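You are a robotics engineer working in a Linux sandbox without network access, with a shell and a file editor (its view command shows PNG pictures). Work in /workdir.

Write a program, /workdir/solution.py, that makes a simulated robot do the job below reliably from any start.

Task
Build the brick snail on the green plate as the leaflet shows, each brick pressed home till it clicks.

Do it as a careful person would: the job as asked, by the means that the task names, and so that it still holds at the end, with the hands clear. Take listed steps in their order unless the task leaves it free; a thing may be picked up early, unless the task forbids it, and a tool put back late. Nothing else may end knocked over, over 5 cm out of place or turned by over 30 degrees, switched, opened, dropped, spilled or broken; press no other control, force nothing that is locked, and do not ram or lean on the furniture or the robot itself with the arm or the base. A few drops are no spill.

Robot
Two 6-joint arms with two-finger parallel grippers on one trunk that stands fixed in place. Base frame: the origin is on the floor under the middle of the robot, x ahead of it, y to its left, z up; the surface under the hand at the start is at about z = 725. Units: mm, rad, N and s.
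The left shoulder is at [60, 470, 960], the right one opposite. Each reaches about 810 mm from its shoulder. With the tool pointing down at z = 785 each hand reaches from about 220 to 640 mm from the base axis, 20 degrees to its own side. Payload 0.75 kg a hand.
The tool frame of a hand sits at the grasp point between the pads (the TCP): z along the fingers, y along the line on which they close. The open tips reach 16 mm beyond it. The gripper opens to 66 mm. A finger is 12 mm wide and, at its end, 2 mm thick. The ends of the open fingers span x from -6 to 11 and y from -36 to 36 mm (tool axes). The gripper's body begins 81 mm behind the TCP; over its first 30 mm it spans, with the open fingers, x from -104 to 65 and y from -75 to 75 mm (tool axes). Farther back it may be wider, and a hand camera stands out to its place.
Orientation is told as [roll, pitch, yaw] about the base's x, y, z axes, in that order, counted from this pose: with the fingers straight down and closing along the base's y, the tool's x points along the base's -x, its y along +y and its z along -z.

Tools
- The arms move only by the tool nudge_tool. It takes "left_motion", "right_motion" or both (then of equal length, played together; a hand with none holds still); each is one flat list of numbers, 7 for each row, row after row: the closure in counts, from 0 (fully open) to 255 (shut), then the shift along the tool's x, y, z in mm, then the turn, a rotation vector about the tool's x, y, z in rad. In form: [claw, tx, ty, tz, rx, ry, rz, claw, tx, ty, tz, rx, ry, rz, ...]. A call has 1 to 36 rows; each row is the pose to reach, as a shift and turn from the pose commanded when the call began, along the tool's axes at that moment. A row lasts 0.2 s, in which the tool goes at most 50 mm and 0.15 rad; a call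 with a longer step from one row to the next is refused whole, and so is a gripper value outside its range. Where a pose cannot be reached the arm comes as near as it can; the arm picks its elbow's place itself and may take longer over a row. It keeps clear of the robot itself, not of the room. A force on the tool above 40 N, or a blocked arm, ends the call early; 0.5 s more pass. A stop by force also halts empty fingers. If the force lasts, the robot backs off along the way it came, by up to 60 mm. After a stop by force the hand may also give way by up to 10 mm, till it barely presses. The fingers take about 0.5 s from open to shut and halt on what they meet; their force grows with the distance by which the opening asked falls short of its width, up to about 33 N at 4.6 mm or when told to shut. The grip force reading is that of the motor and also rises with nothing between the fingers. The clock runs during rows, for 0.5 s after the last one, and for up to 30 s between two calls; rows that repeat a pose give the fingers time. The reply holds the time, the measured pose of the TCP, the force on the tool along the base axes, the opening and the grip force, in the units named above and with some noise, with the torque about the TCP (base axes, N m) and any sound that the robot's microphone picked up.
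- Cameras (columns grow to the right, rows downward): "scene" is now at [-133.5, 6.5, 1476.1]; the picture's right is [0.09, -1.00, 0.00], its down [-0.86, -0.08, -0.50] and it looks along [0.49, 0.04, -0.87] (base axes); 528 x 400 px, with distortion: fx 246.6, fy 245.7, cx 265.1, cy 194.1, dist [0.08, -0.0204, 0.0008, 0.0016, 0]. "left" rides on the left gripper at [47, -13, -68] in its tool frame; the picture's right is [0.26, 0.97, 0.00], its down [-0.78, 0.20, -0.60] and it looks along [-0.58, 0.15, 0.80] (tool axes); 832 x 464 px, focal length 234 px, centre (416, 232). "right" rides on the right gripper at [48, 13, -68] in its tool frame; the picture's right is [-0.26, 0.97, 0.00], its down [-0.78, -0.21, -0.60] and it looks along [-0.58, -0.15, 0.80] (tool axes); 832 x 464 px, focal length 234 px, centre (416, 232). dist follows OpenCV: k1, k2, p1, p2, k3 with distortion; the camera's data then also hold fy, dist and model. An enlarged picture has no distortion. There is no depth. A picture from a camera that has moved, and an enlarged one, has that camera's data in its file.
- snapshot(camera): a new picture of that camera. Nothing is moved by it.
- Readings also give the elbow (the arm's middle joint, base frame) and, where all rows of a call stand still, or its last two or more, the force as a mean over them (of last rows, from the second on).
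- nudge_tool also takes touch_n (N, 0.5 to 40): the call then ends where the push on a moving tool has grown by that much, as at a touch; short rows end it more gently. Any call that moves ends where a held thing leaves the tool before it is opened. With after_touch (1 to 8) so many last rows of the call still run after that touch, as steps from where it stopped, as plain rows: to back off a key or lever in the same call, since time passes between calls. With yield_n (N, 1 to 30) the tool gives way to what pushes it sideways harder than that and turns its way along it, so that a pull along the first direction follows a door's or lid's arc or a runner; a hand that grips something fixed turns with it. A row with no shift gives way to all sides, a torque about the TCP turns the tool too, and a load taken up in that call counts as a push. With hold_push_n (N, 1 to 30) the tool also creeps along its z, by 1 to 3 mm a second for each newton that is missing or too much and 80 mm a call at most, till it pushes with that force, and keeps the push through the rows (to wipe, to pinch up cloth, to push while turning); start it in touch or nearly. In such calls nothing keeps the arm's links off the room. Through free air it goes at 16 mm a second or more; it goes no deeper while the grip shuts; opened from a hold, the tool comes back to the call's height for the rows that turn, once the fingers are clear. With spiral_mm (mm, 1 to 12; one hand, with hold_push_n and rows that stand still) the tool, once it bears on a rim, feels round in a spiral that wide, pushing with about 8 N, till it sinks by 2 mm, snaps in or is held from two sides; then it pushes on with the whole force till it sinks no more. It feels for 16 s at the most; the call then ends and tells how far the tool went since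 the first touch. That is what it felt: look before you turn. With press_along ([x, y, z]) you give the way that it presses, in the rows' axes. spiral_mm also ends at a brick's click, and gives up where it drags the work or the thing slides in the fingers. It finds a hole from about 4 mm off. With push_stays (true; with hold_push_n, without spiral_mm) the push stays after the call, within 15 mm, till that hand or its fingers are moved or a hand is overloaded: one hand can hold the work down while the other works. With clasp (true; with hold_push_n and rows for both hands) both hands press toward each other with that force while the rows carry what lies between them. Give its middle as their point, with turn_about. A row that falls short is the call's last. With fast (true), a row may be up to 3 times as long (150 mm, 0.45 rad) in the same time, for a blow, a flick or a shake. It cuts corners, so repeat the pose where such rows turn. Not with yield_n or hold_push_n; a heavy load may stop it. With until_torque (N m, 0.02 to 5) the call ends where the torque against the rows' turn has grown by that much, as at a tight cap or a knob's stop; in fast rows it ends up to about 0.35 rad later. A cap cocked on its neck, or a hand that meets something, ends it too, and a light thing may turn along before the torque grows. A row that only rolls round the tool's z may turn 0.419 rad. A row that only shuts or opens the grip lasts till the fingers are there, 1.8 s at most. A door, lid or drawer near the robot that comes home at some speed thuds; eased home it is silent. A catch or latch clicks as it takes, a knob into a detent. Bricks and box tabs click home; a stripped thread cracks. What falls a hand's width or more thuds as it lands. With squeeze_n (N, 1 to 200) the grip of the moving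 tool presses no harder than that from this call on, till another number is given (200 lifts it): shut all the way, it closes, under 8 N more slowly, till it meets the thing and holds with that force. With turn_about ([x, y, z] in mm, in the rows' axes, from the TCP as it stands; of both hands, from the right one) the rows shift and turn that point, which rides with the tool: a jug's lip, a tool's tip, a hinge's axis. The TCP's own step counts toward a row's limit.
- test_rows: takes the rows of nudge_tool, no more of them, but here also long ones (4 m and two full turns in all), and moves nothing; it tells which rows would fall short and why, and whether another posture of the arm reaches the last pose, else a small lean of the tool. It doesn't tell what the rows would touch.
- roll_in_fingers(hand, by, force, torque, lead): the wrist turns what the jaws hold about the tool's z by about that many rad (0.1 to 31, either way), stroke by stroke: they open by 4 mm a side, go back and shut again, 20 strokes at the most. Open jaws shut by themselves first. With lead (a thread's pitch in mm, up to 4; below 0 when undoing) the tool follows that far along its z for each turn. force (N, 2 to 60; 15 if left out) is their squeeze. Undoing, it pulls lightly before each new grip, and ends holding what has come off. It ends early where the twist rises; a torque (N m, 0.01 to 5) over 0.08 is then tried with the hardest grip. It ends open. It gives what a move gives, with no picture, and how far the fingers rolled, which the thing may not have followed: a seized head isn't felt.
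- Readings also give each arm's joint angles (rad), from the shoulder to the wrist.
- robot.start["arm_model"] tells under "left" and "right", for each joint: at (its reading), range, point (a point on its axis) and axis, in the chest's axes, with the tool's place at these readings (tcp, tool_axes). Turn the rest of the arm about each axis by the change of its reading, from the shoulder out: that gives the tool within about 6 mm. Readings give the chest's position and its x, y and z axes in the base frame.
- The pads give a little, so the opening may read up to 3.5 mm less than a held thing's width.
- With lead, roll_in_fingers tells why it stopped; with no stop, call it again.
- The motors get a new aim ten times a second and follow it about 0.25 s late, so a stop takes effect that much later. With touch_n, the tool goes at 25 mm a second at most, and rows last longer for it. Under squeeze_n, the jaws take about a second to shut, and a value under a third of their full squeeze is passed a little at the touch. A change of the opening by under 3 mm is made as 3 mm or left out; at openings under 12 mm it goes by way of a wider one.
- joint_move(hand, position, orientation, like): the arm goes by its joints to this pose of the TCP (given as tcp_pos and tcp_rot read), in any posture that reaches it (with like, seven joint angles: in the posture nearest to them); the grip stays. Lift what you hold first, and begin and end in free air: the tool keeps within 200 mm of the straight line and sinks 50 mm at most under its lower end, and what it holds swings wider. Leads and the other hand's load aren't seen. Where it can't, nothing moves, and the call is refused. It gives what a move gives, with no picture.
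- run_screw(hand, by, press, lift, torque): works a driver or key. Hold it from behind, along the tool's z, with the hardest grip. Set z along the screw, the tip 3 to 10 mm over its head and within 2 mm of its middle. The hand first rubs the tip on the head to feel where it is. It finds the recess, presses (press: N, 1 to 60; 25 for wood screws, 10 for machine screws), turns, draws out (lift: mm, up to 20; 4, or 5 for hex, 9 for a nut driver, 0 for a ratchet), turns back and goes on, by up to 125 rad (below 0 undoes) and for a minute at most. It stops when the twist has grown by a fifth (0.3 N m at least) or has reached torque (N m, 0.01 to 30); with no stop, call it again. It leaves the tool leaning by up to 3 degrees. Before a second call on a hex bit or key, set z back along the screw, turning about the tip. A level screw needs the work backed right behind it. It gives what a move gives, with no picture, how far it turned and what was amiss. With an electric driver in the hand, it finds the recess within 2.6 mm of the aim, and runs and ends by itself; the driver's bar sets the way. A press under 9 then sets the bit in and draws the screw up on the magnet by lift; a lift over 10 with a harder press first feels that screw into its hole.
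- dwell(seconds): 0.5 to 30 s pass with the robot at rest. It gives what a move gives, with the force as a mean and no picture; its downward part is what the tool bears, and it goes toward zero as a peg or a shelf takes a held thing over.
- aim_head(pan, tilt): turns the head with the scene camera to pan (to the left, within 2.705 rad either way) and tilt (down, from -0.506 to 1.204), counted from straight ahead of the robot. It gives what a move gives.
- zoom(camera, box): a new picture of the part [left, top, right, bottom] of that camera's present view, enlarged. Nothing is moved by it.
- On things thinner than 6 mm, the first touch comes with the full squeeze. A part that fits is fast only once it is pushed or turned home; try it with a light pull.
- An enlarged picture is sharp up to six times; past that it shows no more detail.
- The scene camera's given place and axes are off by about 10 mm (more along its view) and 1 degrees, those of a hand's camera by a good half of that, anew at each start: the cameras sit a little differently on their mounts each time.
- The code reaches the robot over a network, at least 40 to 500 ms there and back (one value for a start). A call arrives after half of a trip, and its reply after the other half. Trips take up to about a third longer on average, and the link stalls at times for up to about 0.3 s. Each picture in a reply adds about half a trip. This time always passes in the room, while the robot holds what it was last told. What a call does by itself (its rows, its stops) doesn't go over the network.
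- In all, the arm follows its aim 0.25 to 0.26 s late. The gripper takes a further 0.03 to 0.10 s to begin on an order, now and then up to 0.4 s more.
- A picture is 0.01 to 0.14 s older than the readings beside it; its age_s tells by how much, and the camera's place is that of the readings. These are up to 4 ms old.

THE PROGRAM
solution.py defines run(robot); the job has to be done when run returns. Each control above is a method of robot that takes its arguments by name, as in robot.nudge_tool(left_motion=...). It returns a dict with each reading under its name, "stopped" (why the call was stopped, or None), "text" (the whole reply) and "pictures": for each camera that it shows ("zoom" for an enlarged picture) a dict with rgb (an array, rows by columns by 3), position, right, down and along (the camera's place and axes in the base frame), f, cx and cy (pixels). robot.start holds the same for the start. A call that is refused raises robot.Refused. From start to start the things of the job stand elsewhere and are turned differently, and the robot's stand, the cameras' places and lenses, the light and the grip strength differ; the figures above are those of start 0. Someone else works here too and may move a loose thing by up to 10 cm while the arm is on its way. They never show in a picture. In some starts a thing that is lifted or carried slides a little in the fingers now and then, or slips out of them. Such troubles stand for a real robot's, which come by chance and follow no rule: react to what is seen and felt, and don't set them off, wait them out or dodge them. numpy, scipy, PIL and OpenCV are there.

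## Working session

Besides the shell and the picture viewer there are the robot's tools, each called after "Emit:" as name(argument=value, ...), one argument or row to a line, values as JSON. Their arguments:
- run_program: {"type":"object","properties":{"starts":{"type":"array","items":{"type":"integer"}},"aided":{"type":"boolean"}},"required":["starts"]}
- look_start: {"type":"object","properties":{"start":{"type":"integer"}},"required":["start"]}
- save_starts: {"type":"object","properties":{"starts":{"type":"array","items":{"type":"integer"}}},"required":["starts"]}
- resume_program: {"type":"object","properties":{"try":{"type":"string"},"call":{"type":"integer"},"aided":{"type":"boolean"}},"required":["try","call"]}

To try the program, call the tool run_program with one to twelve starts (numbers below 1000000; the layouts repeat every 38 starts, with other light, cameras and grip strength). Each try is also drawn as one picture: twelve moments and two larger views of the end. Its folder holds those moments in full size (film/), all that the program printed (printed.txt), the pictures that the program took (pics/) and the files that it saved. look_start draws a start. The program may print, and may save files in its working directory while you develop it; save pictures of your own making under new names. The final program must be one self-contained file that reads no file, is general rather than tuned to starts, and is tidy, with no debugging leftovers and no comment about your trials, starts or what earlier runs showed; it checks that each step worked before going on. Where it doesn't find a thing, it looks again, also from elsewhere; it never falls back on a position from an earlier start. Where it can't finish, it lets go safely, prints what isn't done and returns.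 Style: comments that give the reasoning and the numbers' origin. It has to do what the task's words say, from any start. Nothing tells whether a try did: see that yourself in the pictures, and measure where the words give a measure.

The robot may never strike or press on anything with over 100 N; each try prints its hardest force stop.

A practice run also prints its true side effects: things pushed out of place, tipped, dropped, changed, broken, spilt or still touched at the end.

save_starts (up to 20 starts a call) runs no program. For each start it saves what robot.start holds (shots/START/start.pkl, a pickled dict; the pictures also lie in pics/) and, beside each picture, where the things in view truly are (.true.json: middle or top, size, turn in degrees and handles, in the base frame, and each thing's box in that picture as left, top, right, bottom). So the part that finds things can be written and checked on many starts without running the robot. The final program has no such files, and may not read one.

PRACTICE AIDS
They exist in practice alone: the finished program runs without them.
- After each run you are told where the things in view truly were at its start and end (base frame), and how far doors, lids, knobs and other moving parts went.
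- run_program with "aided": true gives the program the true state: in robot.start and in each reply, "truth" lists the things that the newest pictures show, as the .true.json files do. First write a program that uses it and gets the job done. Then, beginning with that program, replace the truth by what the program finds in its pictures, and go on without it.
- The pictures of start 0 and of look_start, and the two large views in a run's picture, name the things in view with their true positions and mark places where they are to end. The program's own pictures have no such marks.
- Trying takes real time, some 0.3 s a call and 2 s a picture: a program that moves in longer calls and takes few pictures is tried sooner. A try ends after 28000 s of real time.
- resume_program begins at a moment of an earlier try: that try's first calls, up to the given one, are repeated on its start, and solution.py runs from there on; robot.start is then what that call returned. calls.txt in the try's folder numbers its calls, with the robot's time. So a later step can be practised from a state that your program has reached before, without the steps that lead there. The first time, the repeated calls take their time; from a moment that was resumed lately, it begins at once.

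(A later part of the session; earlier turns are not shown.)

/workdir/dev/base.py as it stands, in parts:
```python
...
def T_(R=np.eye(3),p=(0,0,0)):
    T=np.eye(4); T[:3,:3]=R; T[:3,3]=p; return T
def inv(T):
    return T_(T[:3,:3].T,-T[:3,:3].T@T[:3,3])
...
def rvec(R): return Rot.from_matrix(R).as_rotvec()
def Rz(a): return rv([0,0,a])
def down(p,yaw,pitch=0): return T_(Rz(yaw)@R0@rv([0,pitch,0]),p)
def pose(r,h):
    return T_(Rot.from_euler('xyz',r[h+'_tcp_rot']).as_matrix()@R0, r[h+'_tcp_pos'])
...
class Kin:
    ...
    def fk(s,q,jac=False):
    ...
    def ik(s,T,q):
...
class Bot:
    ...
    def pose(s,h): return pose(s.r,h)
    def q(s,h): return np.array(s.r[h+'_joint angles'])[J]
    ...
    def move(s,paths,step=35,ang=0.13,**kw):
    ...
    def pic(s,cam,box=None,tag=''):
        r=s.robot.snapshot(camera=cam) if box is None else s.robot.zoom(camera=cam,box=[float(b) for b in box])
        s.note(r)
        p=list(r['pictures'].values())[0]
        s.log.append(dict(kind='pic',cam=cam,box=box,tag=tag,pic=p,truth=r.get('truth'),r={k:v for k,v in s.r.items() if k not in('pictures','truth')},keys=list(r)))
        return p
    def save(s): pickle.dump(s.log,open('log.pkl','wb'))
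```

```bash
cd /workdir; for s in 1 18; do grep -v '^left_\|^right_\|^chest\|^head\|^clock\|^right joints\|^stop\|low [0134]\| h 1[36]\| h 10' runs/008_start$s/printed.txt | cut -c1-150 | sed 's/slip \[[^]]*\]//; s/plate \[[^]]*\]//' | head -72; done
```

```text
calib right 0.88 0.63 [  2.3   1.6   5.8  -0.1  -0.1   0.1] [ -0.0  -0.0   0.0   0.0   0.0  -0.0]
pick look 0.81 [ -7.9  -4.4  -0.5   0.3   0.2  -0.1]
     settle 1 [  0.6   1.8   2.5] [  0.4  -0.3  -0.2]
     settle 2 [  0.9   2.1   1.1] [  0.5  -0.3  -0.1]
     settle 3 [  0.1   0.5   0.7] [  0.4  -0.2  -0.0]
grip 30.4 26.8 [ -0.1  -0.5  -0.7   0.2  -0.4   0.1] [  1.3   1.7   1.3]
in hand 0.81 [  0.6   0.1  -0.7   0.1  -0.1  -0.0] 30.4
TRIAL (2.5, 0)
  look 18 0.73 0.66 552   REL [ -3.1   4.8  23.6   0.9   0.1   0.
    h 8.5 [  2.7   0.7   6.6   0.1   0.0   0.1] [ -1.4  -3.9   2.3]
    h 7 [  2.6   1.1   5.3   0.2   0.0   0.1] [ -0.7  -2.1   0.7]
    h 6 [  2.6   1.0   5.3   0.2   0.0   0.1] [  0.0  -1.9   2.2]
  look 25 0.76 0.57 674   REL [  2.3   1.0   5.6   0.2  -0.1   0.
    low 2 [  2.4   0.2   4.7  -0.2  -0.0   0.1] [ -3.1  -4.4   4.3] [ -0.9 -13.5   1.7 -10.3   2.2   3.9]
    low 5 [  2.4  -0.8   4.4  -0.3  -0.1   0.1] [ -4.1  -8.3  11.0] [ -1.4 -20.8  -0.1  -8.9   8.3   3.3]
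  look 32 0.78 0.56 687   REL [  2.2  -0.3   4.5  -0.3   0.2  -0.
up [ -0.8   1.3  24.6   0.2   0.1   0.0]
TRIAL (0, 2)
  look 34 0.75 0.62 579   REL [ -1.2   1.8  24.5   0.1   0.0  -0.
    h 8.5 [ -0.3   2.3   7.7   0.0   0.1   0.0] [ -0.2  -4.7   1.2]
    h 7 [ -0.5   2.8   7.2   0.2   0.2   0.0] [ -0.5  -1.6   1.7]
    h 6 [  0.8   1.7   6.2  -0.2  -0.1  -0.1] [  0.2   2.6   1.7]
  look 41 0.77 0.63 668   REL [  0.4   1.7   6.0  -0.2  -0.1  -0.
    low 2 [  0.8   0.8   4.6  -0.3  -0.1  -0.1] [ -1.2  -1.0   6.5] [ -2.3 -14.2  -9.1  -6.9   7.6   0.4]
    low 5 [  0.9  -0.5   4.5  -0.7  -0.1  -0.1] [ -1.5  -4.6  10.6] [ -2.0 -23.9  -7.3  -6.7   8.4   0.4]
  look 48 0.77 0.61 672   REL [  0.4   1.2   4.5  -0.6   0.1  -0.
up [ -1.2   1.2  25.7   0.3   0.1  -0.0]
TRIAL (-1.7, 0)
  look 50 0.75 0.63 564   REL [ -1.5   1.5  25.9   0.3   0.0  -0.
    h 8.5 [ -1.4   1.2   7.2   0.4  -0.0  -0.2] [ -4.2  -7.2   2.3]
    h 7 [ -1.0  -0.2   7.0   0.1  -0.1   0.1] [ -3.0  -3.7   1.0]
    h 6 [ -1.4  -0.9   7.0  -0.1  -0.0   0.3] [ -2.4  -4.1   1.0]
  look 57 0.77 0.63 666   REL [ -2.2  -0.6   7.0  -0.0   0.0   0.
    low 2 [ -1.7  -0.9   4.7  -0.1   0.0   0.4] [ -1.2  -2.6   2.7] [ -2.6  -8.0 -11.7   0.5  13.3  -3.3]
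    low 5 [ -2.0  -2.5   4.3  -0.5   0.1   0.4] [ -1.4  -3.4  10.5] [ -2.1 -15.9 -12.0  -1.6  14.5  -1.8]
  look 64 0.78 0.62 678   REL [ -2.3  -1.7   4.6  -0.4   0.0   0.
up [ -1.3   1.9  24.3   0.4   0.1  -0.1]
TRIAL (0, -1.3)
  look 66 0.75 0.62 588   REL [ -1.6   2.2  24.1   0.3   0.0  -0.
    h 8.5 [ -0.5  -2.0   9.2  -0.1  -0.0  -0.1] [ -0.3   1.0   2.1]
    h 7 [ -0.1  -1.9   7.4  -0.1  -0.0   0.1] [  0.7   0.1   2.2]
    h 6 [ -0.2  -1.5   6.4  -0.1  -0.0   0.0] [  1.6   1.4   0.9]
  look 73 0.77 0.61 670   REL [ -0.5  -1.5   6.7   0.0   0.0   0.
    low 2 [ -0.0  -2.1   4.5  -0.2   0.1   0.0] [  0.3  -0.6   6.0] [ -2.6 -13.1  -9.1  -8.6   6.4   0.1]
    low 5 [ -0.1  -2.4   4.4  -0.2   0.1   0.0] [ -2.1  -5.0  12.6] [ -2.7 -21.5 -10.0  -8.4  14.6  -0.4]
  look 80 0.78 0.62 675   REL [ -0.5  -1.8   4.5  -0.2   0.0   0.
up [  0.3   1.3  24.3   0.1   0.0  -0.0]
TRIAL (1, 0)
  look 82 0.77 0.62 621   REL [  0.0   1.4  22.1  -0.0   0.4  -0.
    h 8.5 [  0.9  -1.6   9.5  -0.4  -0.1  -0.1] [ -1.7  -4.4   1.9]
    h 7 [  1.2  -1.8   7.8  -0.4  -0.1  -0.3] [ -4.1  -6.0   1.0]
    h 6 [  1.2  -0.3   6.3   0.1  -0.2   0.0] [ -1.4  -3.4   2.5]
  look 89 0.77 0.59 678   REL [  0.6  -0.1   6.5   0.3  -0.2   0.
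    low 2 [  0.9  -0.1   4.2   0.4  -0.1   0.0] [ -2.1  -3.8   3.9] [ -3.4  -9.5  -6.7   1.5   6.7  -2.2]
    low 5 [  0.9  -0.5   3.9   0.3  -0.1   0.0] [ -3.8  -7.7  10.2] [ -3.5 -17.9  -6.4   1.6  12.7  -2.6]
  look 96 0.79 0.59 696   REL [  0.1  -0.0   3.8   0.3  -0.1  -0.
up [ -0.8   1.3  23.6   0.5   0.2  -0.0]
TRIAL (0, 0)
  look 98 0.79 0.26 553   REL [ -1.4   8.3  24.4  -0.1  -0.7  -0.
    h 8.5 [ -0.4   0.1   8.0   0.2  -0.1  -0.2] [  0.4   1.2   2.5]
    h 7 [  0.0   0.4   6.3   0.2  -0.0  -0.2] [  1.3   1.8   1.3]
    h 6 [  0.2   0.1   5.8   0.0  -0.0  -0.2] [  1.3   3.0   1.8]
  look 105 0.79 0.59 696   REL [  0.1  -0.0   3.7   0.3   0.0  -0
    low 2 [  0.5  -0.7   2.2   0.0   0.1  -0.1] [ -0.4  -1.6   4.2] [ -3.7  -6.7 -16.6  -8.1  13.3   3.6]
    low 5 [  0.5  -2.4   2.0  -0.3   0.1  -0.1] [ -1.1  -2.7   8.1] [ -3.6 -13.6 -19.1  -7.8  16.8   2.2]
  look 112 0.78 0.6 692   REL [  0.1   0.0   3.8  -0.1   0.8  -0.
    push 0 [  0.6  -0.2   3.1  -0.2   0.7  -0.1] [  1.6   2.0  20.8] [-0.12, 0.21, 0.01] [ -4.3 -41.2 -26.7  -5.5   8.9   0.5]
    push 1 [  0.9  -0.6   0.6  -0.5   0.7  -0.1] [  2.9   3.3  25.5] [0.0, 0.09, -0.02] [ -3.6 -64.0 -36.4  -5.7  -1.5   1.4]
  TEXT 115 ['heard: click']
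    push 2 [  1.0   0.2  -0.8  -0.5   0.7  -0.1] [  4.8  10.2  31.0] [0.07, 0.05, -0.04] [ -3.4 -89.7 -44.9  -5.8  -6.5   1.9]
heard: click
  look 116 0.77 0.56 717   REL [  0.1   0.0   0.3  -0.3   0.2  -0
calib right 0.96 0.78 [  0.4  10.0   5.6  -0.1  -0.0   0.3] [ -0.0  -0.0   0.0   0.0   0.0  -0.0]
pick look 0.78 [ -4.7  -3.2  -1.1   0.2  -0.1  -0.2]
     settle 1 [  2.4   1.7   3.7] [  0.5  -0.2   0.1]
     settle 2 [  1.6   1.5   2.1] [  0.5  -0.2   0.1]
     settle 3 [  0.3   1.2   0.6] [  0.3  -0.1   0.1]
grip 30.6 23.7 [ -0.8  -0.5  -0.4   0.3  -0.2   0.1] [  0.8  -1.6   4.0]
in hand 0.78 [  0.6   0.1   0.0  -0.2  -0.2  -0.0] 30.6
TRIAL (2.5, 0)
  look 18 0.86 0.73 337   REL [  3.9   3.4  21.5   0.1  -0.8  -0.
    h 8.5 [  3.0   0.6   6.8  -0.0  -0.2  -0.1] [ -0.3   1.7   2.0]
    h 7 [  3.6  -0.8   6.0  -0.0  -0.2   0.0] [ -1.3  -0.8   1.4]
    h 6 [  2.4   0.6   5.1  -0.2   0.1   0.1] [  0.7   1.4   0.5]
  look 25 0.87 0.77 322   REL [  2.1   0.7   5.0  -0.1   0.0  -0.
    low 2 [  2.5   1.1   4.1  -0.1  -0.0  -0.2] [ -6.5  -7.6   8.6] [  0.8 -13.4  -4.8  -5.3  12.0   3.8]
    low 5 [  1.3   0.9   4.0  -0.2   0.2  -0.2] [ -5.4  -5.3  11.5] [  0.4 -21.7  -4.7  -4.2  14.8   2.7]
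  look 32 0.88 0.78 326   REL [  2.3   0.8   4.0  -0.0   0.2  -0.
up [  2.7   1.1  23.0   0.1  -0.3  -0.2]
TRIAL (0, 2)
  look 34 0.87 0.73 336   REL [  2.6   0.8  22.9   0.1  -0.2  -0.
    h 8.5 [  2.6   2.1   6.6   0.1  -0.4  -0.0] [  2.4   2.7   1.1]
    h 7 [  0.9   3.3   6.3  -0.0  -0.1   0.1] [ -4.5  -5.6   1.3]
    h 6 [  1.1   1.7   6.2   0.1  -0.0  -0.4] [ -3.8  -5.3   1.6]
  look 41 0.87 0.77 328   REL [  1.1   1.8   6.5  -0.1   0.0  -0.
    low 2 [  0.9   1.6   4.1  -0.1   0.1  -0.6] [ -4.6  -7.1   3.2] [ -1.5 -14.2  10.7  -8.5   4.5   5.3]
    low 5 [ -0.7   1.2   4.5  -0.2   0.4  -0.6] [ -6.2  -7.6   9.1] [ -1.7 -21.8   7.8  -7.4   9.7   3.4]
  look 48 0.87 0.77 327   REL [  0.8   1.5   4.1  -0.1   0.1  -0.
up [ -0.6   1.0  26.0  -0.1   0.0  -0.2]
TRIAL (-1.7, 0)
  look 50 0.87 0.75 342   REL [ -0.7   0.7  25.6  -0.1  -0.0  -0.
    h 8.5 [ -1.8   0.4   8.2  -0.1  -0.0  -0.3] [ -4.7  -6.5   2.0]
    h 7 [ -3.1   1.1   7.1   0.2   0.2  -0.3] [ -6.8  -8.8   0.8]
    h 6 [ -0.7   0.2   5.4   0.2  -0.2   0.1] [  2.5   2.4   1.3]
  look 57 0.88 0.76 315   REL [ -0.8   0.5   5.1   0.2  -0.2  -0.
    low 2 [ -1.8   0.5   3.7   0.1   0.0   0.0] [  0.9   2.2   6.6] [ -2.8 -11.9  -7.6  -8.0   9.4   2.3]
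    low 5 [ -3.4  -0.1   3.7   0.0   0.4   0.0] [ -0.4   0.0  11.1] [ -2.2 -19.6  -8.8  -8.6  11.2   3.2]
  look 64 0.87 0.78 314   REL [ -1.0   0.5   4.0   0.1  -0.1   0.
up [  3.0  -1.2  22.6   0.1  -0.4   0.2]
TRIAL (0, -1.3)
  look 66 0.87 0.74 322   REL [  2.1  -2.0  22.3   0.2  -0.5   0.
    h 8.5 [ -0.2  -1.4   8.2  -0.1   0.1  -0.3] [ -5.1  -6.5   2.5]
    h 7 [ -0.9  -1.3   7.1  -0.2   0.2  -0.2] [ -6.9  -6.9   1.3]
    h 6 [ -1.2   0.3   6.3   0.2   0.2   0.1] [ -0.1   0.2   1.8]
  look 73 0.87 0.78 303   REL [ -1.2   0.3   6.6   0.3   0.3   0.
    low 2 [ -0.9  -0.1   3.4   0.3   0.2   0.2] [ -3.4  -4.4   3.8] [ -3.7 -11.8   6.1  -0.3   3.0   2.6]
    low 5 [ -1.9  -0.4   3.1   0.3   0.4   0.3] [ -6.7  -8.5   9.3] [ -2.7 -18.7   4.4  -2.3   7.9   2.4]
  look 80 0.87 0.77 325   REL [ -0.1  -0.0   3.3   0.4   0.4   0.
up [ -0.1   1.3  23.1  -0.2   0.2   0.2]
TRIAL (1, 0)
  look 82 0.87 0.27 289   REL [ -0.9   9.4  24.3  -0.7   0.1   2.
    h 8.5 [  2.9   0.8   6.9  -0.1  -0.3   0.1] [ -5.1  -8.4   1.5]
    h 7 [  1.8   0.5   7.3  -0.1  -0.1   0.1] [ -1.8  -2.8   1.9]
    h 6 [  0.8   2.0   5.6   0.2  -0.1   0.1] [ -5.6  -9.5   1.0]
  look 89 0.87 0.68 314   REL [ -0.0   0.3   5.0   1.7  -0.0   0.
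    low 2 [ -1.5  -0.2   3.6   1.6  -0.0   0.2] [ -1.8  -1.7   2.6] [ -5.1  -9.3   1.4  -3.4   8.5  -6.1]
    low 5 [ -2.8  -0.9   3.6   1.6   0.2   0.2] [ -5.2  -7.6   7.8] [ -4.1 -15.4  -3.0  -4.5  15.1  -4.9]
  look 96 0.87 0.63 322   REL [ -0.2   0.0   3.2   0.8  -0.7   0.
up [  0.4  -0.0  24.8  -0.0  -0.0  -0.3]
TRIAL (0, 0)
  look 98 0.86 0.23 361   REL [  5.8 -13.0  25.6   0.3   0.0  -0.
    h 8.5 [  1.7   1.2   5.6   0.2  -0.4   0.1] [ -1.9  -4.2   1.5]
    h 7 [  1.4  -0.4   5.8   0.1  -0.3  -0.4] [  4.8   5.8  -3.3]
    h 6 [  0.8   0.7   5.7  -0.2  -0.2   0.1] [  5.0   6.6  -3.6]
  look 105 0.86 0.63 324   REL [  0.0   0.3   3.5   0.8  -1.6   0
    low 2 [ -1.4   0.7   3.7   0.8  -1.4   0.2] [  5.0   5.9  -2.2] [ -3.0  28.9  -6.5  -3.3  12.4  -5.2]
    low 5 [ -3.6   0.2   3.3   0.6  -0.8   0.2] [  3.6   4.9  -1.5] [ -2.8  20.4  -4.7  -4.1   8.1  -4.7]
  look 112 0.86 0.68 319   REL [ -0.1   0.2   4.8   1.5   0.3   0
    push 0 [  0.8   0.4   3.2   1.4   0.3   0.2] [  1.3   1.3   2.2] [0.05, -0.02, -0.01] [ -2.8  -6.6 -13.7  -1.8   2.1  -5.8]
    push 1 [  1.1   0.7   1.9   1.5   0.4   0.2] [  6.2   5.1  16.6] [-0.13, 0.1, 0.02] [ -2.0 -33.8 -22.9  -4.9  -4.2  -3.2]
    push 2 [  2.2   0.9   0.1   1.5   0.3   0.2] [  7.7  10.0  23.3] [-0.14, 0.16, -0.04] [ -2.0 -60.0 -32.6  -4.4  -7.6  -3.4]
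    push 3 [  4.1   1.2  -1.8   1.7   0.0   0.1] [  9.1  11.7  31.7] [-0.18, 0.19, -0.07] [ -0.9 -86.0 -42.0  -6.7  -7.8   0.1]
  look 117 0.88 0.68 321   REL [ -0.0   0.2   2.2   1.6   0.8   0
  STOP stopped in row 2 (right hand): the force on the tool passed its limit at 54 N (the readings are from after the stop); the commanded pose is now
```

```bash
cd /workdir; grep -n "heard\|STOP" runs/008_start18/printed.txt | cut -c1-150; cat > solution.py <<'EOF'
import sys; sys.path.insert(0,'/workdir/dev')
from base import *
np.set_printoptions(suppress=True,linewidth=220,precision=1,formatter={'float':lambda x:'%5.1f'%x})
def run(robot):
    b=Bot(robot); h='right'; k=b.kin[h]
    b.move({'left':[down([300,480,1000],0)],'right':[down([300,-480,1000],0)]})
    T=down([370,-40,950],0.5); b.move({h:[T,T]})
    d=T[:2,3]-k.pt[1][:2]; Z=Rz(-np.arctan2(d[1],d[0]))
    def step(dz,tag,n=1,**kw):
        nonlocal T
        Ts=[T_(p=(0,0,-dz*(i+1)/n))@T for i in range(n)]; T=Ts[-1]
        b.move({h:Ts},**kw); A=b.pose(h)
        print(tag,round(b.r['clock'],1),Z@(A[:3,3]-T[:3,3]),Z@rvec(A[:3,:3]@T[:3,:3].T)*1e3,(b.q(h)-k.ik(T,b.q(h)))*1e3,Z@b.r['right_wrist_force'])
    step(40,'big',10)
    for i in range(8): step(0.01,'0.01')
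    for i in range(14): step(0.3,'0.3')
    for i in range(10): step(1,'1')
    for i in range(10): step(3,'3')
    for i in range(8): step(3,'3/8',8)
    for i in range(8): step(3,'3/touch',1,touch_n=20)
    print(' '*2100)
EOF
```

```text
114:  STOP stopped in row 2 (right hand): the force on the tool passed its limit at 54 N (the readings are from after the stop); the commanded pose is
115:  TEXT 118 ['heard: click', 'stops so far: 1, the hardest at 54 N', 'stopped in row 2 (right hand): the force on the tool passed its limit at 54 N
138:heard: click
148:  STOP stopped in row 2 (right hand): the force on the tool passed its limit at 46 N (the readings are from after the stop); the commanded pose is
181:  STOP stopped in row 2 (right hand): the force on the tool passed its limit at 42 N (the readings are from after the stop); the commanded pose is
```

Emit:
run_program(
  starts=[1],
)

```text
start 1: the program ran to its end; ended at 93 s after 61 calls; force stops 0; side effects: none; picture: runs/009_start1/film.png
truly, at the start (base frame, mm): green base plate middle [312.0, -26.0, 730.0], turned -24.0 degrees; yellow two-by-four brick middle [289.0, -239.0, 742.0], turned -90.0 degrees; yellow two-by-four brick middle [409.0, 371.0, 737.0], turned -45.0 degrees; red two-by-four brick middle [311.0, 379.0, 737.0], turned -23.0 degrees; orange two-by-two sloped brick middle [346.0, -292.0, 742.0], turned -93.0 degrees; orange two-by-two sloped brick middle [482.0, 285.0, 737.0], turned -42.0 degrees; red two-by-two building tile middle [352.0, -225.0, 733.0], turned -92.0 degrees; yellow two-by-two brick middle [301.0, 177.0, 742.0], turned 92.0 degrees; yellow two-by-two brick middle [284.0, -319.0, 742.0], turned 87.0 degrees; black round brick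 middle [283.0, 220.0, 742.0], turned -149.0 degrees; black round brick middle [250.0, 356.0, 737.0], turned -140.0 degrees; white brick tray middle [314.0, 209.0, 732.0], turned -92.0 degrees; grey brick tray middle [360.0, -265.0, 732.0], turned -93.0 degrees; brick snail leaflet middle [716.0, -72.0, 858.0], turned -86.0 degrees
truly, at the end (base frame, mm): green base plate middle [312.0, -26.0, 730.0], turned -24.0 degrees; yellow two-by-four brick middle [289.0, -239.0, 742.0], turned -90.0 degrees; yellow two-by-four brick middle [409.0, 371.0, 737.0], turned -45.0 degrees; red two-by-four brick middle [311.0, 379.0, 737.0], turned -23.0 degrees; orange two-by-two sloped brick middle [346.0, -292.0, 742.0], turned -93.0 degrees; orange two-by-two sloped brick middle [482.0, 285.0, 737.0], turned -42.0 degrees; red two-by-two building tile middle [352.0, -225.0, 733.0], turned -92.0 degrees; yellow two-by-two brick middle [301.0, 177.0, 742.0], turned 92.0 degrees; yellow two-by-two brick middle [284.0, -319.0, 742.0], turned 87.0 degrees; black round brick middle [283.0, 220.0, 742.0], turned -149.0 degrees; black round brick middle [250.0, 356.0, 737.0], turned -140.0 degrees; grey brick tray middle [360.0, -265.0, 732.0], turned -93.0 degrees; white brick tray middle [314.0, 209.0, 732.0], turned -92.0 degrees; brick snail leaflet middle [716.0, -72.0, 858.0], turned -86.0 degrees
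  -1.0] [ -0.2 -10.0  -7.1  -0.2   5.7  -0.2] [  1.2  -0.3   2.1]
3/touch 90.2 [  2.5  -0.4   7.7] [ -0.7 -13.0  -1.0] [ -0.2 -11.3  -5.6  -0.2   3.5  -0.2] [  0.9  -0.5   2.2]
3/touch 91.4 [  2.7  -0.4   7.6] [  0.2 -11.2  -1.0] [ -0.2  -9.7  -8.1  -0.2   7.4  -0.2] [ -0.0  -0.3   2.0]
3/touch 92.6 [  3.2  -0.2   7.8] [ -0.7 -13.0  -1.0] [ -0.2  -9.1 -10.4  -0.2   7.1  -0.2] [ -0.2  -0.1   1.5]
```

```bash
cd /workdir; cat runs/009_start1/printed.txt | cut -c1-170
```

```text
big 10.0 [  1.1  -0.9   7.5] [ -0.3 -12.1  -3.0] [ -2.2  -9.5  -7.5  -0.2   5.6  -0.3] [  0.5  -0.1   2.1]
0.01 11.2 [  1.1  -1.2   6.6] [ -0.3  -9.8  -3.0] [ -2.2  -7.5  -7.6  -0.2   5.6  -0.3] [ -1.5  -0.5   1.5]
0.01 12.4 [  1.1  -1.2   6.6] [ -0.3  -9.8  -3.0] [ -2.2  -7.5  -7.6  -0.2   5.7  -0.3] [ -1.5  -0.3   2.7]
0.01 13.6 [  1.1  -1.2   6.6] [ -0.3  -9.8  -3.0] [ -2.2  -7.5  -7.6  -0.2   5.7  -0.3] [ -1.8  -0.2   2.0]
0.01 14.8 [  1.1  -1.2   6.6] [ -0.3  -9.8  -3.0] [ -2.2  -7.5  -7.6  -0.2   3.7  -0.3] [ -0.4  -0.3   2.2]
0.01 16.2 [  1.1  -1.2   6.6] [ -0.3  -9.8  -3.0] [ -2.2  -7.5  -7.6  -0.2   3.7  -0.3] [ -1.5   0.6   2.5]
0.01 17.5 [  1.1  -1.2   6.7] [ -0.3  -9.8  -3.0] [ -2.2  -7.5  -7.7  -0.2   3.8  -0.3] [ -1.5  -1.0   3.4]
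0.01 18.7 [  1.1  -1.2   6.7] [ -0.3  -9.8  -3.0] [ -2.2  -7.5  -7.7  -0.2   3.8  -0.3] [ -1.8  -0.1   1.8]
0.01 19.9 [  1.1  -1.2   6.7] [ -0.3  -9.8  -3.0] [ -2.2  -7.5  -7.7  -0.2   3.8  -0.3] [ -1.2  -0.1   2.2]
0.3 21.1 [  1.1  -1.2   7.0] [ -0.3  -9.8  -3.0] [ -2.2  -7.7  -8.4  -0.2   4.7  -0.3] [ -1.6  -0.5   1.9]
0.3 22.4 [  1.1  -1.2   7.3] [ -0.3  -9.8  -3.0] [ -2.2  -7.9  -9.0  -0.2   5.5  -0.3] [ -1.0  -0.7   2.8]
0.3 23.7 [  1.5  -1.2   7.2] [ -0.7 -13.0  -1.0] [ -2.2  -8.1  -7.6  -0.2   4.4  -0.3] [  3.0  -1.1   2.4]
0.3 24.9 [  1.5  -1.1   7.5] [ -0.7 -13.0  -1.0] [ -2.2  -8.4  -8.3  -0.2   5.2  -0.3] [  1.2  -1.3   2.8]
0.3 26.1 [  1.2  -1.0   7.0] [ -0.2 -12.1  -1.0] [ -2.2  -7.6  -8.9  -0.2   6.1  -0.3] [ -0.2  -0.5   3.1]
0.3 27.3 [  1.6  -0.9   7.3] [ -0.7 -13.0  -1.0] [ -2.2  -7.8  -9.6  -0.2   3.9  -0.3] [  0.2  -0.1   2.1]
0.3 28.5 [  1.6  -0.9   7.6] [ -0.7 -13.0  -1.0] [ -2.2  -8.0 -10.2  -0.2   4.8  -0.3] [  1.6  -0.6   2.7]
0.3 29.8 [  1.6  -0.9   7.9] [ -0.7 -13.0  -1.0] [ -2.2  -8.2 -10.8  -0.2   5.6  -0.3] [  1.8  -0.2   3.0]
0.3 31.0 [  1.6  -0.9   8.2] [ -0.7 -13.0  -1.0] [ -2.2  -8.4 -11.5  -0.2   6.5  -0.3] [  1.8  -0.1   3.0]
0.3 32.2 [  1.9  -1.0   7.5] [ -0.7 -13.0  -1.0] [ -2.2  -6.6 -12.1  -0.2   7.3  -0.3] [  0.6  -0.8   1.6]
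0.3 33.5 [  2.1  -1.0   7.3] [ -0.2 -12.1  -1.0] [ -2.2  -6.8 -12.7  -0.2   6.1  -0.3] [  0.6   0.0   2.7]
0.3 34.7 [  1.9  -0.6   6.3] [ -0.2 -12.1  -1.0] [ -2.2  -7.1 -10.4  -0.2   4.0  -0.3] [  2.0  -0.4   2.3]
0.3 35.9 [  1.9  -0.6   6.6] [ -0.2 -12.1  -1.0] [ -2.2  -7.3 -11.0  -0.2   4.8  -0.3] [  2.1  -0.2   2.3]
0.3 37.1 [  1.9  -0.6   6.9] [ -0.2 -12.1  -1.0] [ -2.2  -7.5 -11.6  -0.2   5.7  -0.3] [  2.0  -0.3   2.6]
1 38.4 [  1.5  -0.7   6.7] [ -0.2 -12.1  -1.0] [ -2.2  -8.2  -7.7  -0.2   4.5  -0.3] [  2.8  -0.1   2.3]
1 39.6 [  1.9  -0.6   7.5] [ -0.7 -13.0  -1.0] [ -2.2  -9.0  -9.7  -0.2   5.3  -0.3] [  0.4   0.1   2.6]
1 40.8 [  1.9  -0.8   7.7] [ -0.7 -13.0  -1.0] [ -2.2  -7.7 -10.8  -0.2   5.1  -0.3] [  2.0  -1.1   2.4]
1 42.0 [  1.4  -0.4   7.7] [ -0.2 -12.1  -1.0] [ -2.2  -8.5  -8.8  -0.2   5.8  -0.3] [  1.4   0.3   1.7]
1 43.2 [  1.8  -0.3   8.2] [ -0.7 -13.0  -1.0] [ -0.2  -9.2 -10.8  -0.2   7.6  -0.3] [  0.9  -0.2   2.8]
1 44.6 [  1.5  -0.3   7.6] [ -0.2 -12.1  -1.0] [ -0.2 -10.0  -9.8  -0.2   6.4  -0.3] [  2.0   0.2   2.5]
1 45.8 [  1.0  -0.5   6.4] [ -0.8  -8.5  -1.0] [ -0.2  -7.8  -7.7  -0.2   6.1  -0.3] [ -1.5   0.0   1.5]
1 47.0 [  1.7  -0.4   7.0] [  0.2 -11.2  -1.0] [ -0.2  -8.6  -9.7  -0.2   4.9  -0.3] [  0.6   0.8   3.0]
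1 48.2 [  1.3  -0.2   6.3] [ -0.8  -8.5  -1.0] [ -0.2  -7.4  -6.6  -0.2   4.6  -0.3] [  1.5  -0.3   2.3]
1 49.4 [  1.1  -0.5   6.3] [ -0.8  -8.5  -1.0] [ -0.2  -6.3  -8.5  -0.2   7.4  -0.3] [ -2.1   0.1   1.6]
3 50.6 [  2.3  -0.4   7.8] [ -0.7 -13.0  -1.0] [ -0.2  -6.8 -12.2  -0.2   6.5  -0.3] [  3.0   0.6   2.0]
3 51.8 [  1.5  -0.6   8.2] [ -0.7 -13.0  -1.0] [ -0.2  -9.4  -8.7  -0.2   5.7  -0.3] [  1.6   0.2   3.1]
3 53.0 [  2.0  -0.3   7.4] [ -0.7 -13.0  -1.0] [ -0.2  -9.1 -11.0  -0.2   6.7  -0.3] [  1.4  -0.4   3.3]
3 54.2 [  2.0  -0.3   8.3] [ -0.7 -13.0  -1.0] [ -0.2  -9.9  -9.2  -0.2   5.7  -0.3] [  1.2  -0.8   2.8]
3 55.7 [  1.1  -0.5   6.5] [ -0.7 -10.7  -1.0] [ -0.2  -9.8  -5.2  -0.2   3.6  -0.3] [ -2.2   0.3   2.0]
3 56.9 [  2.1  -0.5   7.3] [ -0.7 -13.0  -1.0] [ -0.2  -8.8  -8.2  -0.2   4.5  -0.3] [  1.3  -0.6   3.3]
3 58.1 [  2.3  -0.4   7.8] [ -0.7 -13.0  -1.0] [ -0.2  -8.8  -9.9  -0.2   7.3  -0.3] [  2.5  -0.9   2.3]
3 59.4 [  2.4  -0.2   8.1] [ -0.7 -13.0  -1.0] [ -0.2  -7.9 -10.5  -0.2   6.1  -0.3] [  1.9   0.5   2.4]
3 60.6 [  2.2  -0.5   7.6] [ -0.7 -13.0  -1.0] [ -0.2  -9.1  -7.0  -0.2   3.8  -0.3] [  1.9  -0.5   1.6]
3 61.9 [  1.5  -0.4   7.4] [ -0.7 -13.0  -1.0] [ -0.2 -11.4  -4.4  -0.2   4.4  -0.3] [  1.5  -0.9   2.4]
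3/8 64.5 [  1.7  -0.4   6.6] [ -0.3  -9.8  -1.0] [ -0.2  -7.8  -8.6  -0.2   8.0  -0.3] [ -1.5   0.2   2.0]
3/8 67.2 [  2.3  -0.4   6.5] [ -0.2 -12.1  -1.0] [ -0.2  -7.2  -8.7  -0.2   5.5  -0.3] [  1.2   0.2   2.0]
3/8 69.9 [  1.9  -0.5   5.9] [ -0.3  -9.8  -1.0] [ -0.2  -7.8  -7.6  -0.2   4.0  -0.3] [  1.8  -0.2   2.1]
3/8 72.5 [  2.5  -0.3   6.9] [ -1.1 -11.6  -1.0] [ -0.2  -5.4 -11.5  -0.2   6.4  -0.3] [ -0.6  -0.3   2.5]
3/8 75.1 [  2.6  -0.5   7.6] [ -0.2 -12.1  -1.0] [ -0.2  -8.0 -12.1  -0.2   7.8  -0.3] [  1.3  -0.1   3.2]
3/8 77.8 [  1.8  -0.6   6.1] [ -0.3  -9.8  -1.0] [ -0.2  -7.8  -6.7  -0.2   5.1  -0.3] [ -2.5  -0.1   2.0]
3/8 80.4 [  2.8  -0.3   7.3] [ -0.2 -12.1  -1.0] [ -0.2  -8.6 -10.1  -0.2   7.3  -0.3] [ -0.3   0.0   1.9]
3/8 83.0 [  2.5  -0.4   7.5] [ -0.7 -13.0  -1.0] [ -0.2 -10.5  -8.4  -0.2   3.5  -0.3] [  1.9   1.3   2.7]
3/touch 84.2 [  2.4  -0.4   6.9] [ -0.3  -9.8  -1.0] [ -0.2  -7.4 -11.6  -0.2   7.6  -0.3] [ -1.2  -0.2   1.9]
3/touch 85.4 [  2.6  -0.2   7.2] [ -0.7 -13.0  -1.0] [ -0.2  -7.5  -8.7  -0.2   5.7  -0.3] [  1.8   0.8   1.6]
3/touch 86.6 [  2.5  -0.4   7.6] [ -0.7 -13.0  -1.0] [ -0.2 -10.6  -8.6  -0.2   3.8  -0.3] [  1.6   0.0   2.9]
3/touch 87.8 [  2.5  -0.4   7.4] [ -0.7 -13.0  -1.0] [ -0.2  -9.8  -7.4  -0.2   3.7  -0.2] [  1.8   0.4   3.3]
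3/touch 89.0 [  2.6  -0.3   7.7] [ -0.7 -13.0  -1.0] [ -0.2 -10.0  -7.1  -0.2   5.7  -0.2] [  1.2  -0.3   2.1]
3/touch 90.2 [  2.5  -0.4   7.7] [ -0.7 -13.0  -1.0] [ -0.2 -11.3  -5.6  -0.2   3.5  -0.2] [  0.9  -0.5   2.2]
3/touch 91.4 [  2.7  -0.4   7.6] [  0.2 -11.2  -1.0] [ -0.2  -9.7  -8.1  -0.2   7.4  -0.2] [ -0.0  -0.3   2.0]
3/touch 92.6 [  3.2  -0.2   7.8] [ -0.7 -13.0  -1.0] [ -0.2  -9.1 -10.4  -0.2   7.1  -0.2] [ -0.2  -0.1   1.5]
                                                                                                                                                                          
```

```bash
cd /workdir; ls shots/0 shots/0/pics; python3 -c "
import sys,json,glob; sys.path.insert(0,'dev')
from base import *
np.set_printoptions(suppress=True,linewidth=220,precision=0,formatter={'float':lambda x:'%4.0f'%x})
st=pickle.load(open('shots/0/start.pkl','rb')); print(Kin(st,'right').rng.round(2).tolist(), Kin(st,'right').pt.round(0).tolist())
for s in range(20):
    T={}
    t=json.load(open(glob.glob(f'shots/{s}/pics/*scene.true.json')[0]))
    t=t if isinstance(t,list) else t['things']
    p=[x for x in t if 'plate' in x['name']][0]; c=np.array(p['centre'][:2]); a=np.radians(p['yaw']); u=np.array([np.cos(a),np.sin(a)])
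    D=lambda sh:np.array([np.linalg.norm(c+u*x-sh) for x in (-56,-32,32,56)])
    br=[x for x in t if 'tray' not in x['name'] and 'leaf' not in x['name'] and 'plate' not in x['name']]
    far=sorted([min(np.linalg.norm(np.array(x['centre'][:2])-[60,y]) for y in (470,-470)) for x in br])[-2:]
    print('%2d'%s,c,'%4d'%p['yaw'],'L',D([60,470]),'R',D([60,-470]),'far',np.array(far),len(br),'minx',min(x['centre'][0] for x in br))
"
```

```text
shots/0:
pics
start.pkl

shots/0/pics:
000_left.json
000_left.png
000_left.true.json
000_right.json
000_right.png
000_right.true.json
000_scene.json
000_scene.png
000_scene.true.json
[[-3.05, 3.05], [-1.82, 1.22], [0.03, 3.11], [-3.05, 3.05], [-1.83, 2.2], [-3.05, 3.05]] [[60.0, -470.0, 912.0], [60.0, -470.0, 960.0], [95.0, -454.0, 1263.0], [277.0, -372.0, 1263.0], [368.0, -331.0, 1263.0], [367.0, -332.0, 1158.0]]
 0 [ 343 -115] -167 L [ 665  658  644  640] R [ 499  479  429  412] far [ 449  492] 10 minx 226.0
 1 [ 312  -26]  -24 L [ 514  532  582  601] R [ 508  508  515  519] far [ 381  461] 10 minx 250.0
 2 [ 446   74]  174 L [ 597  578  529  511] R [ 696  683  652  641] far [ 479  498] 10 minx 314.0
 3 [ 404   14]  154 L [ 622  600  543  522] R [ 605  600  589  587] far [ 462  469] 10 minx 317.0
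 4 [ 319   79]  129 L [ 525  501  437  413] R [ 585  594  622  633] far [ 468  490] 10 minx 269.0
 5 [ 429  -43]  -15 L [ 590  607  657  676] R [ 542  551  579  591] far [ 430  561] 10 minx 272.0
 6 [ 382  -72]   87 L [ 678  657  604  585] R [ 468  486  538  558] far [ 481  569] 10 minx 309.0
 7 [ 344  -78] -177 L [ 642  631  605  596] R [ 521  505  465  451] far [ 477  553] 10 minx 279.0
 8 [ 404 -129]  -96 L [ 646  665  717  737] R [ 529  510  460  442] far [ 526  630] 10 minx 273.0
 9 [ 436  107]  -32 L [ 468  491  554  578] R [ 690  689  690  692] far [ 461  479] 10 minx 272.0
10 [ 354   60] -169 L [ 530  519  492  484] R [ 644  627  586  572] far [ 451  501] 10 minx 285.0
11 [ 340   -4] -113 L [ 519  532  570  586] R [ 599  575  512  488] far [ 492  571] 10 minx 279.0
12 [ 452 -101]  -36 L [ 640  663  723  746] R [ 531  533  545  552] far [ 509  575] 10 minx 273.0
13 [ 382  -19]  -49 L [ 530  554  617  641] R [ 570  562  548  544] far [ 403  465] 10 minx 236.0
14 [ 377   34]  100 L [ 590  568  510  489] R [ 555  572  619  638] far [ 455  593] 10 minx 275.0
15 [ 436   79]    0 L [ 505  521  565  583] R [ 635  648  684  699] far [ 459  485] 10 minx 284.0
16 [ 432   72] -123 L [ 534  538  553  561] R [ 713  689  625  601] far [ 432  461] 10 minx 302.0
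17 [ 305  -28]   20 L [ 552  552  559  564] R [ 465  482  530  549] far [ 510  549] 10 minx 313.0
18 [ 376  -79] -142 L [ 628  630  639  644] R [ 557  534  472  448] far [ 472  509] 10 minx 276.0
19 [ 389   26] -132 L [ 544  547  560  566] R [ 651  627  564  540] far [ 446  580] 10 minx 305.0
```

```bash
cd /workdir; python3 -c "
import sys,json,glob; sys.path.insert(0,'dev')
from base import *
np.set_printoptions(suppress=True,linewidth=220,precision=2)
for s in (1,7,18):
    st=pickle.load(open(f'shots/{s}/start.pkl','rb')); k=Kin(st,'right')
    L=[e for e in pickle.load(open(f'runs/008_start{s}/log.pkl','rb')) if e['arm']=='right']
    tau=[];lag=[]
    for e in L[8:]:
        if e['F'][2]>33: break
        T,Jc=k.fk(e['q'],True); tau.append(Jc.T@np.r_[e['F']*1e-3,e['M']]); lag.append(e['q']-e['cmd'])
    tau=np.array(tau);lag=np.array(lag)
    for j in range(6):
        p=np.polyfit(lag[:,j],tau[:,j],1); print(s,j,'k',p[0].round(0),'zero at',(-p[1]/p[0]*1e3).round(1),'corr',np.corrcoef(lag[:,j],tau[:,j])[0,1].round(2),'tau range',np.percentile(tau[:,j],[5,95]),'lag',np.percentile(lag[:,j],[5,95])*1e3)
"
```

```text
1 0 k -1.0 zero at -71.6 corr -0.01 tau range [-0.55  0.4 ] lag [-4.14  1.83]
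1 1 k 158.0 zero at 3.6 corr 0.8 tau range [-8.18  0.76] lag [-23.54  31.76]
1 2 k 237.0 zero at -8.6 corr 0.83 tau range [-5.29  2.41] lag [-24.2    0.02]
1 3 k 11.0 zero at -3.7 corr 0.36 tau range [-0.2   0.14] lag [-10.19   1.47]
1 4 k 66.0 zero at 0.6 corr 0.37 tau range [-1.15  1.77] lag [-0.32 14.67]
1 5 k 0.0 zero at -20.4 corr 0.01 tau range [-0.05  0.05] lag [-2.54  3.86]
7 0 k 79.0 zero at -0.6 corr 0.5 tau range [-0.48  0.58] lag [-3.27  3.03]
7 1 k 106.0 zero at 5.3 corr 0.73 tau range [-3.96  1.7 ] lag [-17.16  36.89]
7 2 k 184.0 zero at -9.1 corr 0.79 tau range [-1.35  2.58] lag [-15.53   3.45]
7 3 k 7.0 zero at -7.8 corr 0.18 tau range [-0.13  0.19] lag [-8.82 -0.77]
7 4 k 32.0 zero at -19.3 corr 0.22 tau range [-0.37  2.07] lag [-0.62 18.37]
7 5 k 2.0 zero at 8.7 corr 0.15 tau range [-0.06  0.04] lag [-0.32  7.44]
18 0 k 45.0 zero at -0.8 corr 0.33 tau range [-0.58  0.45] lag [-5.19  1.93]
18 1 k 144.0 zero at 4.3 corr 0.72 tau range [-11.28   1.57] lag [-36.51  35.25]
18 2 k 263.0 zero at -1.0 corr 0.87 tau range [-7.43  3.08] lag [-22.04  10.95]
18 3 k 6.0 zero at -0.5 corr 0.18 tau range [-0.21  0.14] lag [-9.56  0.37]
18 4 k 74.0 zero at -3.0 corr 0.29 tau range [-1.73  2.26] lag [-4.1  12.69]
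18 5 k 0.0 zero at 7.3 corr 0.03 tau range [-0.05  0.04] lag [-6.74  5.24]
```

```bash
cd /workdir; cat > solution.py <<'EOF'
import sys; sys.path.insert(0,'/workdir/dev')
from base import *
def run(robot):
    b=Bot(robot)
    b.move({'left':[down([300,480,1000],0)],'right':[down([300,-480,1000],0)]})
    b.r=robot.aim_head(pan=0,tilt=0.95)
    p=b.pic('scene',tag='scene')
    def px(X):
        d=np.array(X)-p['position']; z=d@p['along']; return np.array([p['cx']+p['f']*(d@p['right'])/z,p['cy']+p['f']*(d@p['down'])/z])
    for y in (320,0,-320):
        c=px([410,y,730]); w=p['f']*0.33
        b.pic('scene',[c[0]-w,c[1]-w*0.757,c[0]+w,c[1]+w*0.757],tag='scenezoom')
    b.save()
    C=inv(b.cmd['right'])
    for yaw in (0,1.57,3.0):
        for z in (745,765):
            out=''
            for x in range(290,170,-20):
                T=down([x,-150,z],yaw); X=C@down([330,-200,900],yaw*0.6); X2=C@down([x,-150,900],yaw); X3=C@T
                r=robot.test_rows(right_motion=[float(v) for Y in (X,X2,X3) for v in (0,*Y[:3,3],*rvec(Y[:3,:3]))])
                out+=' %d:%s'%(x,'X' if 'short' in r['text'] else 'ok')
                if 'short' in r['text']: out+=r['text'][:200]; break
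            print(yaw,z,out)
    print(' '*2100)
EOF
```

```text
(no output)
```

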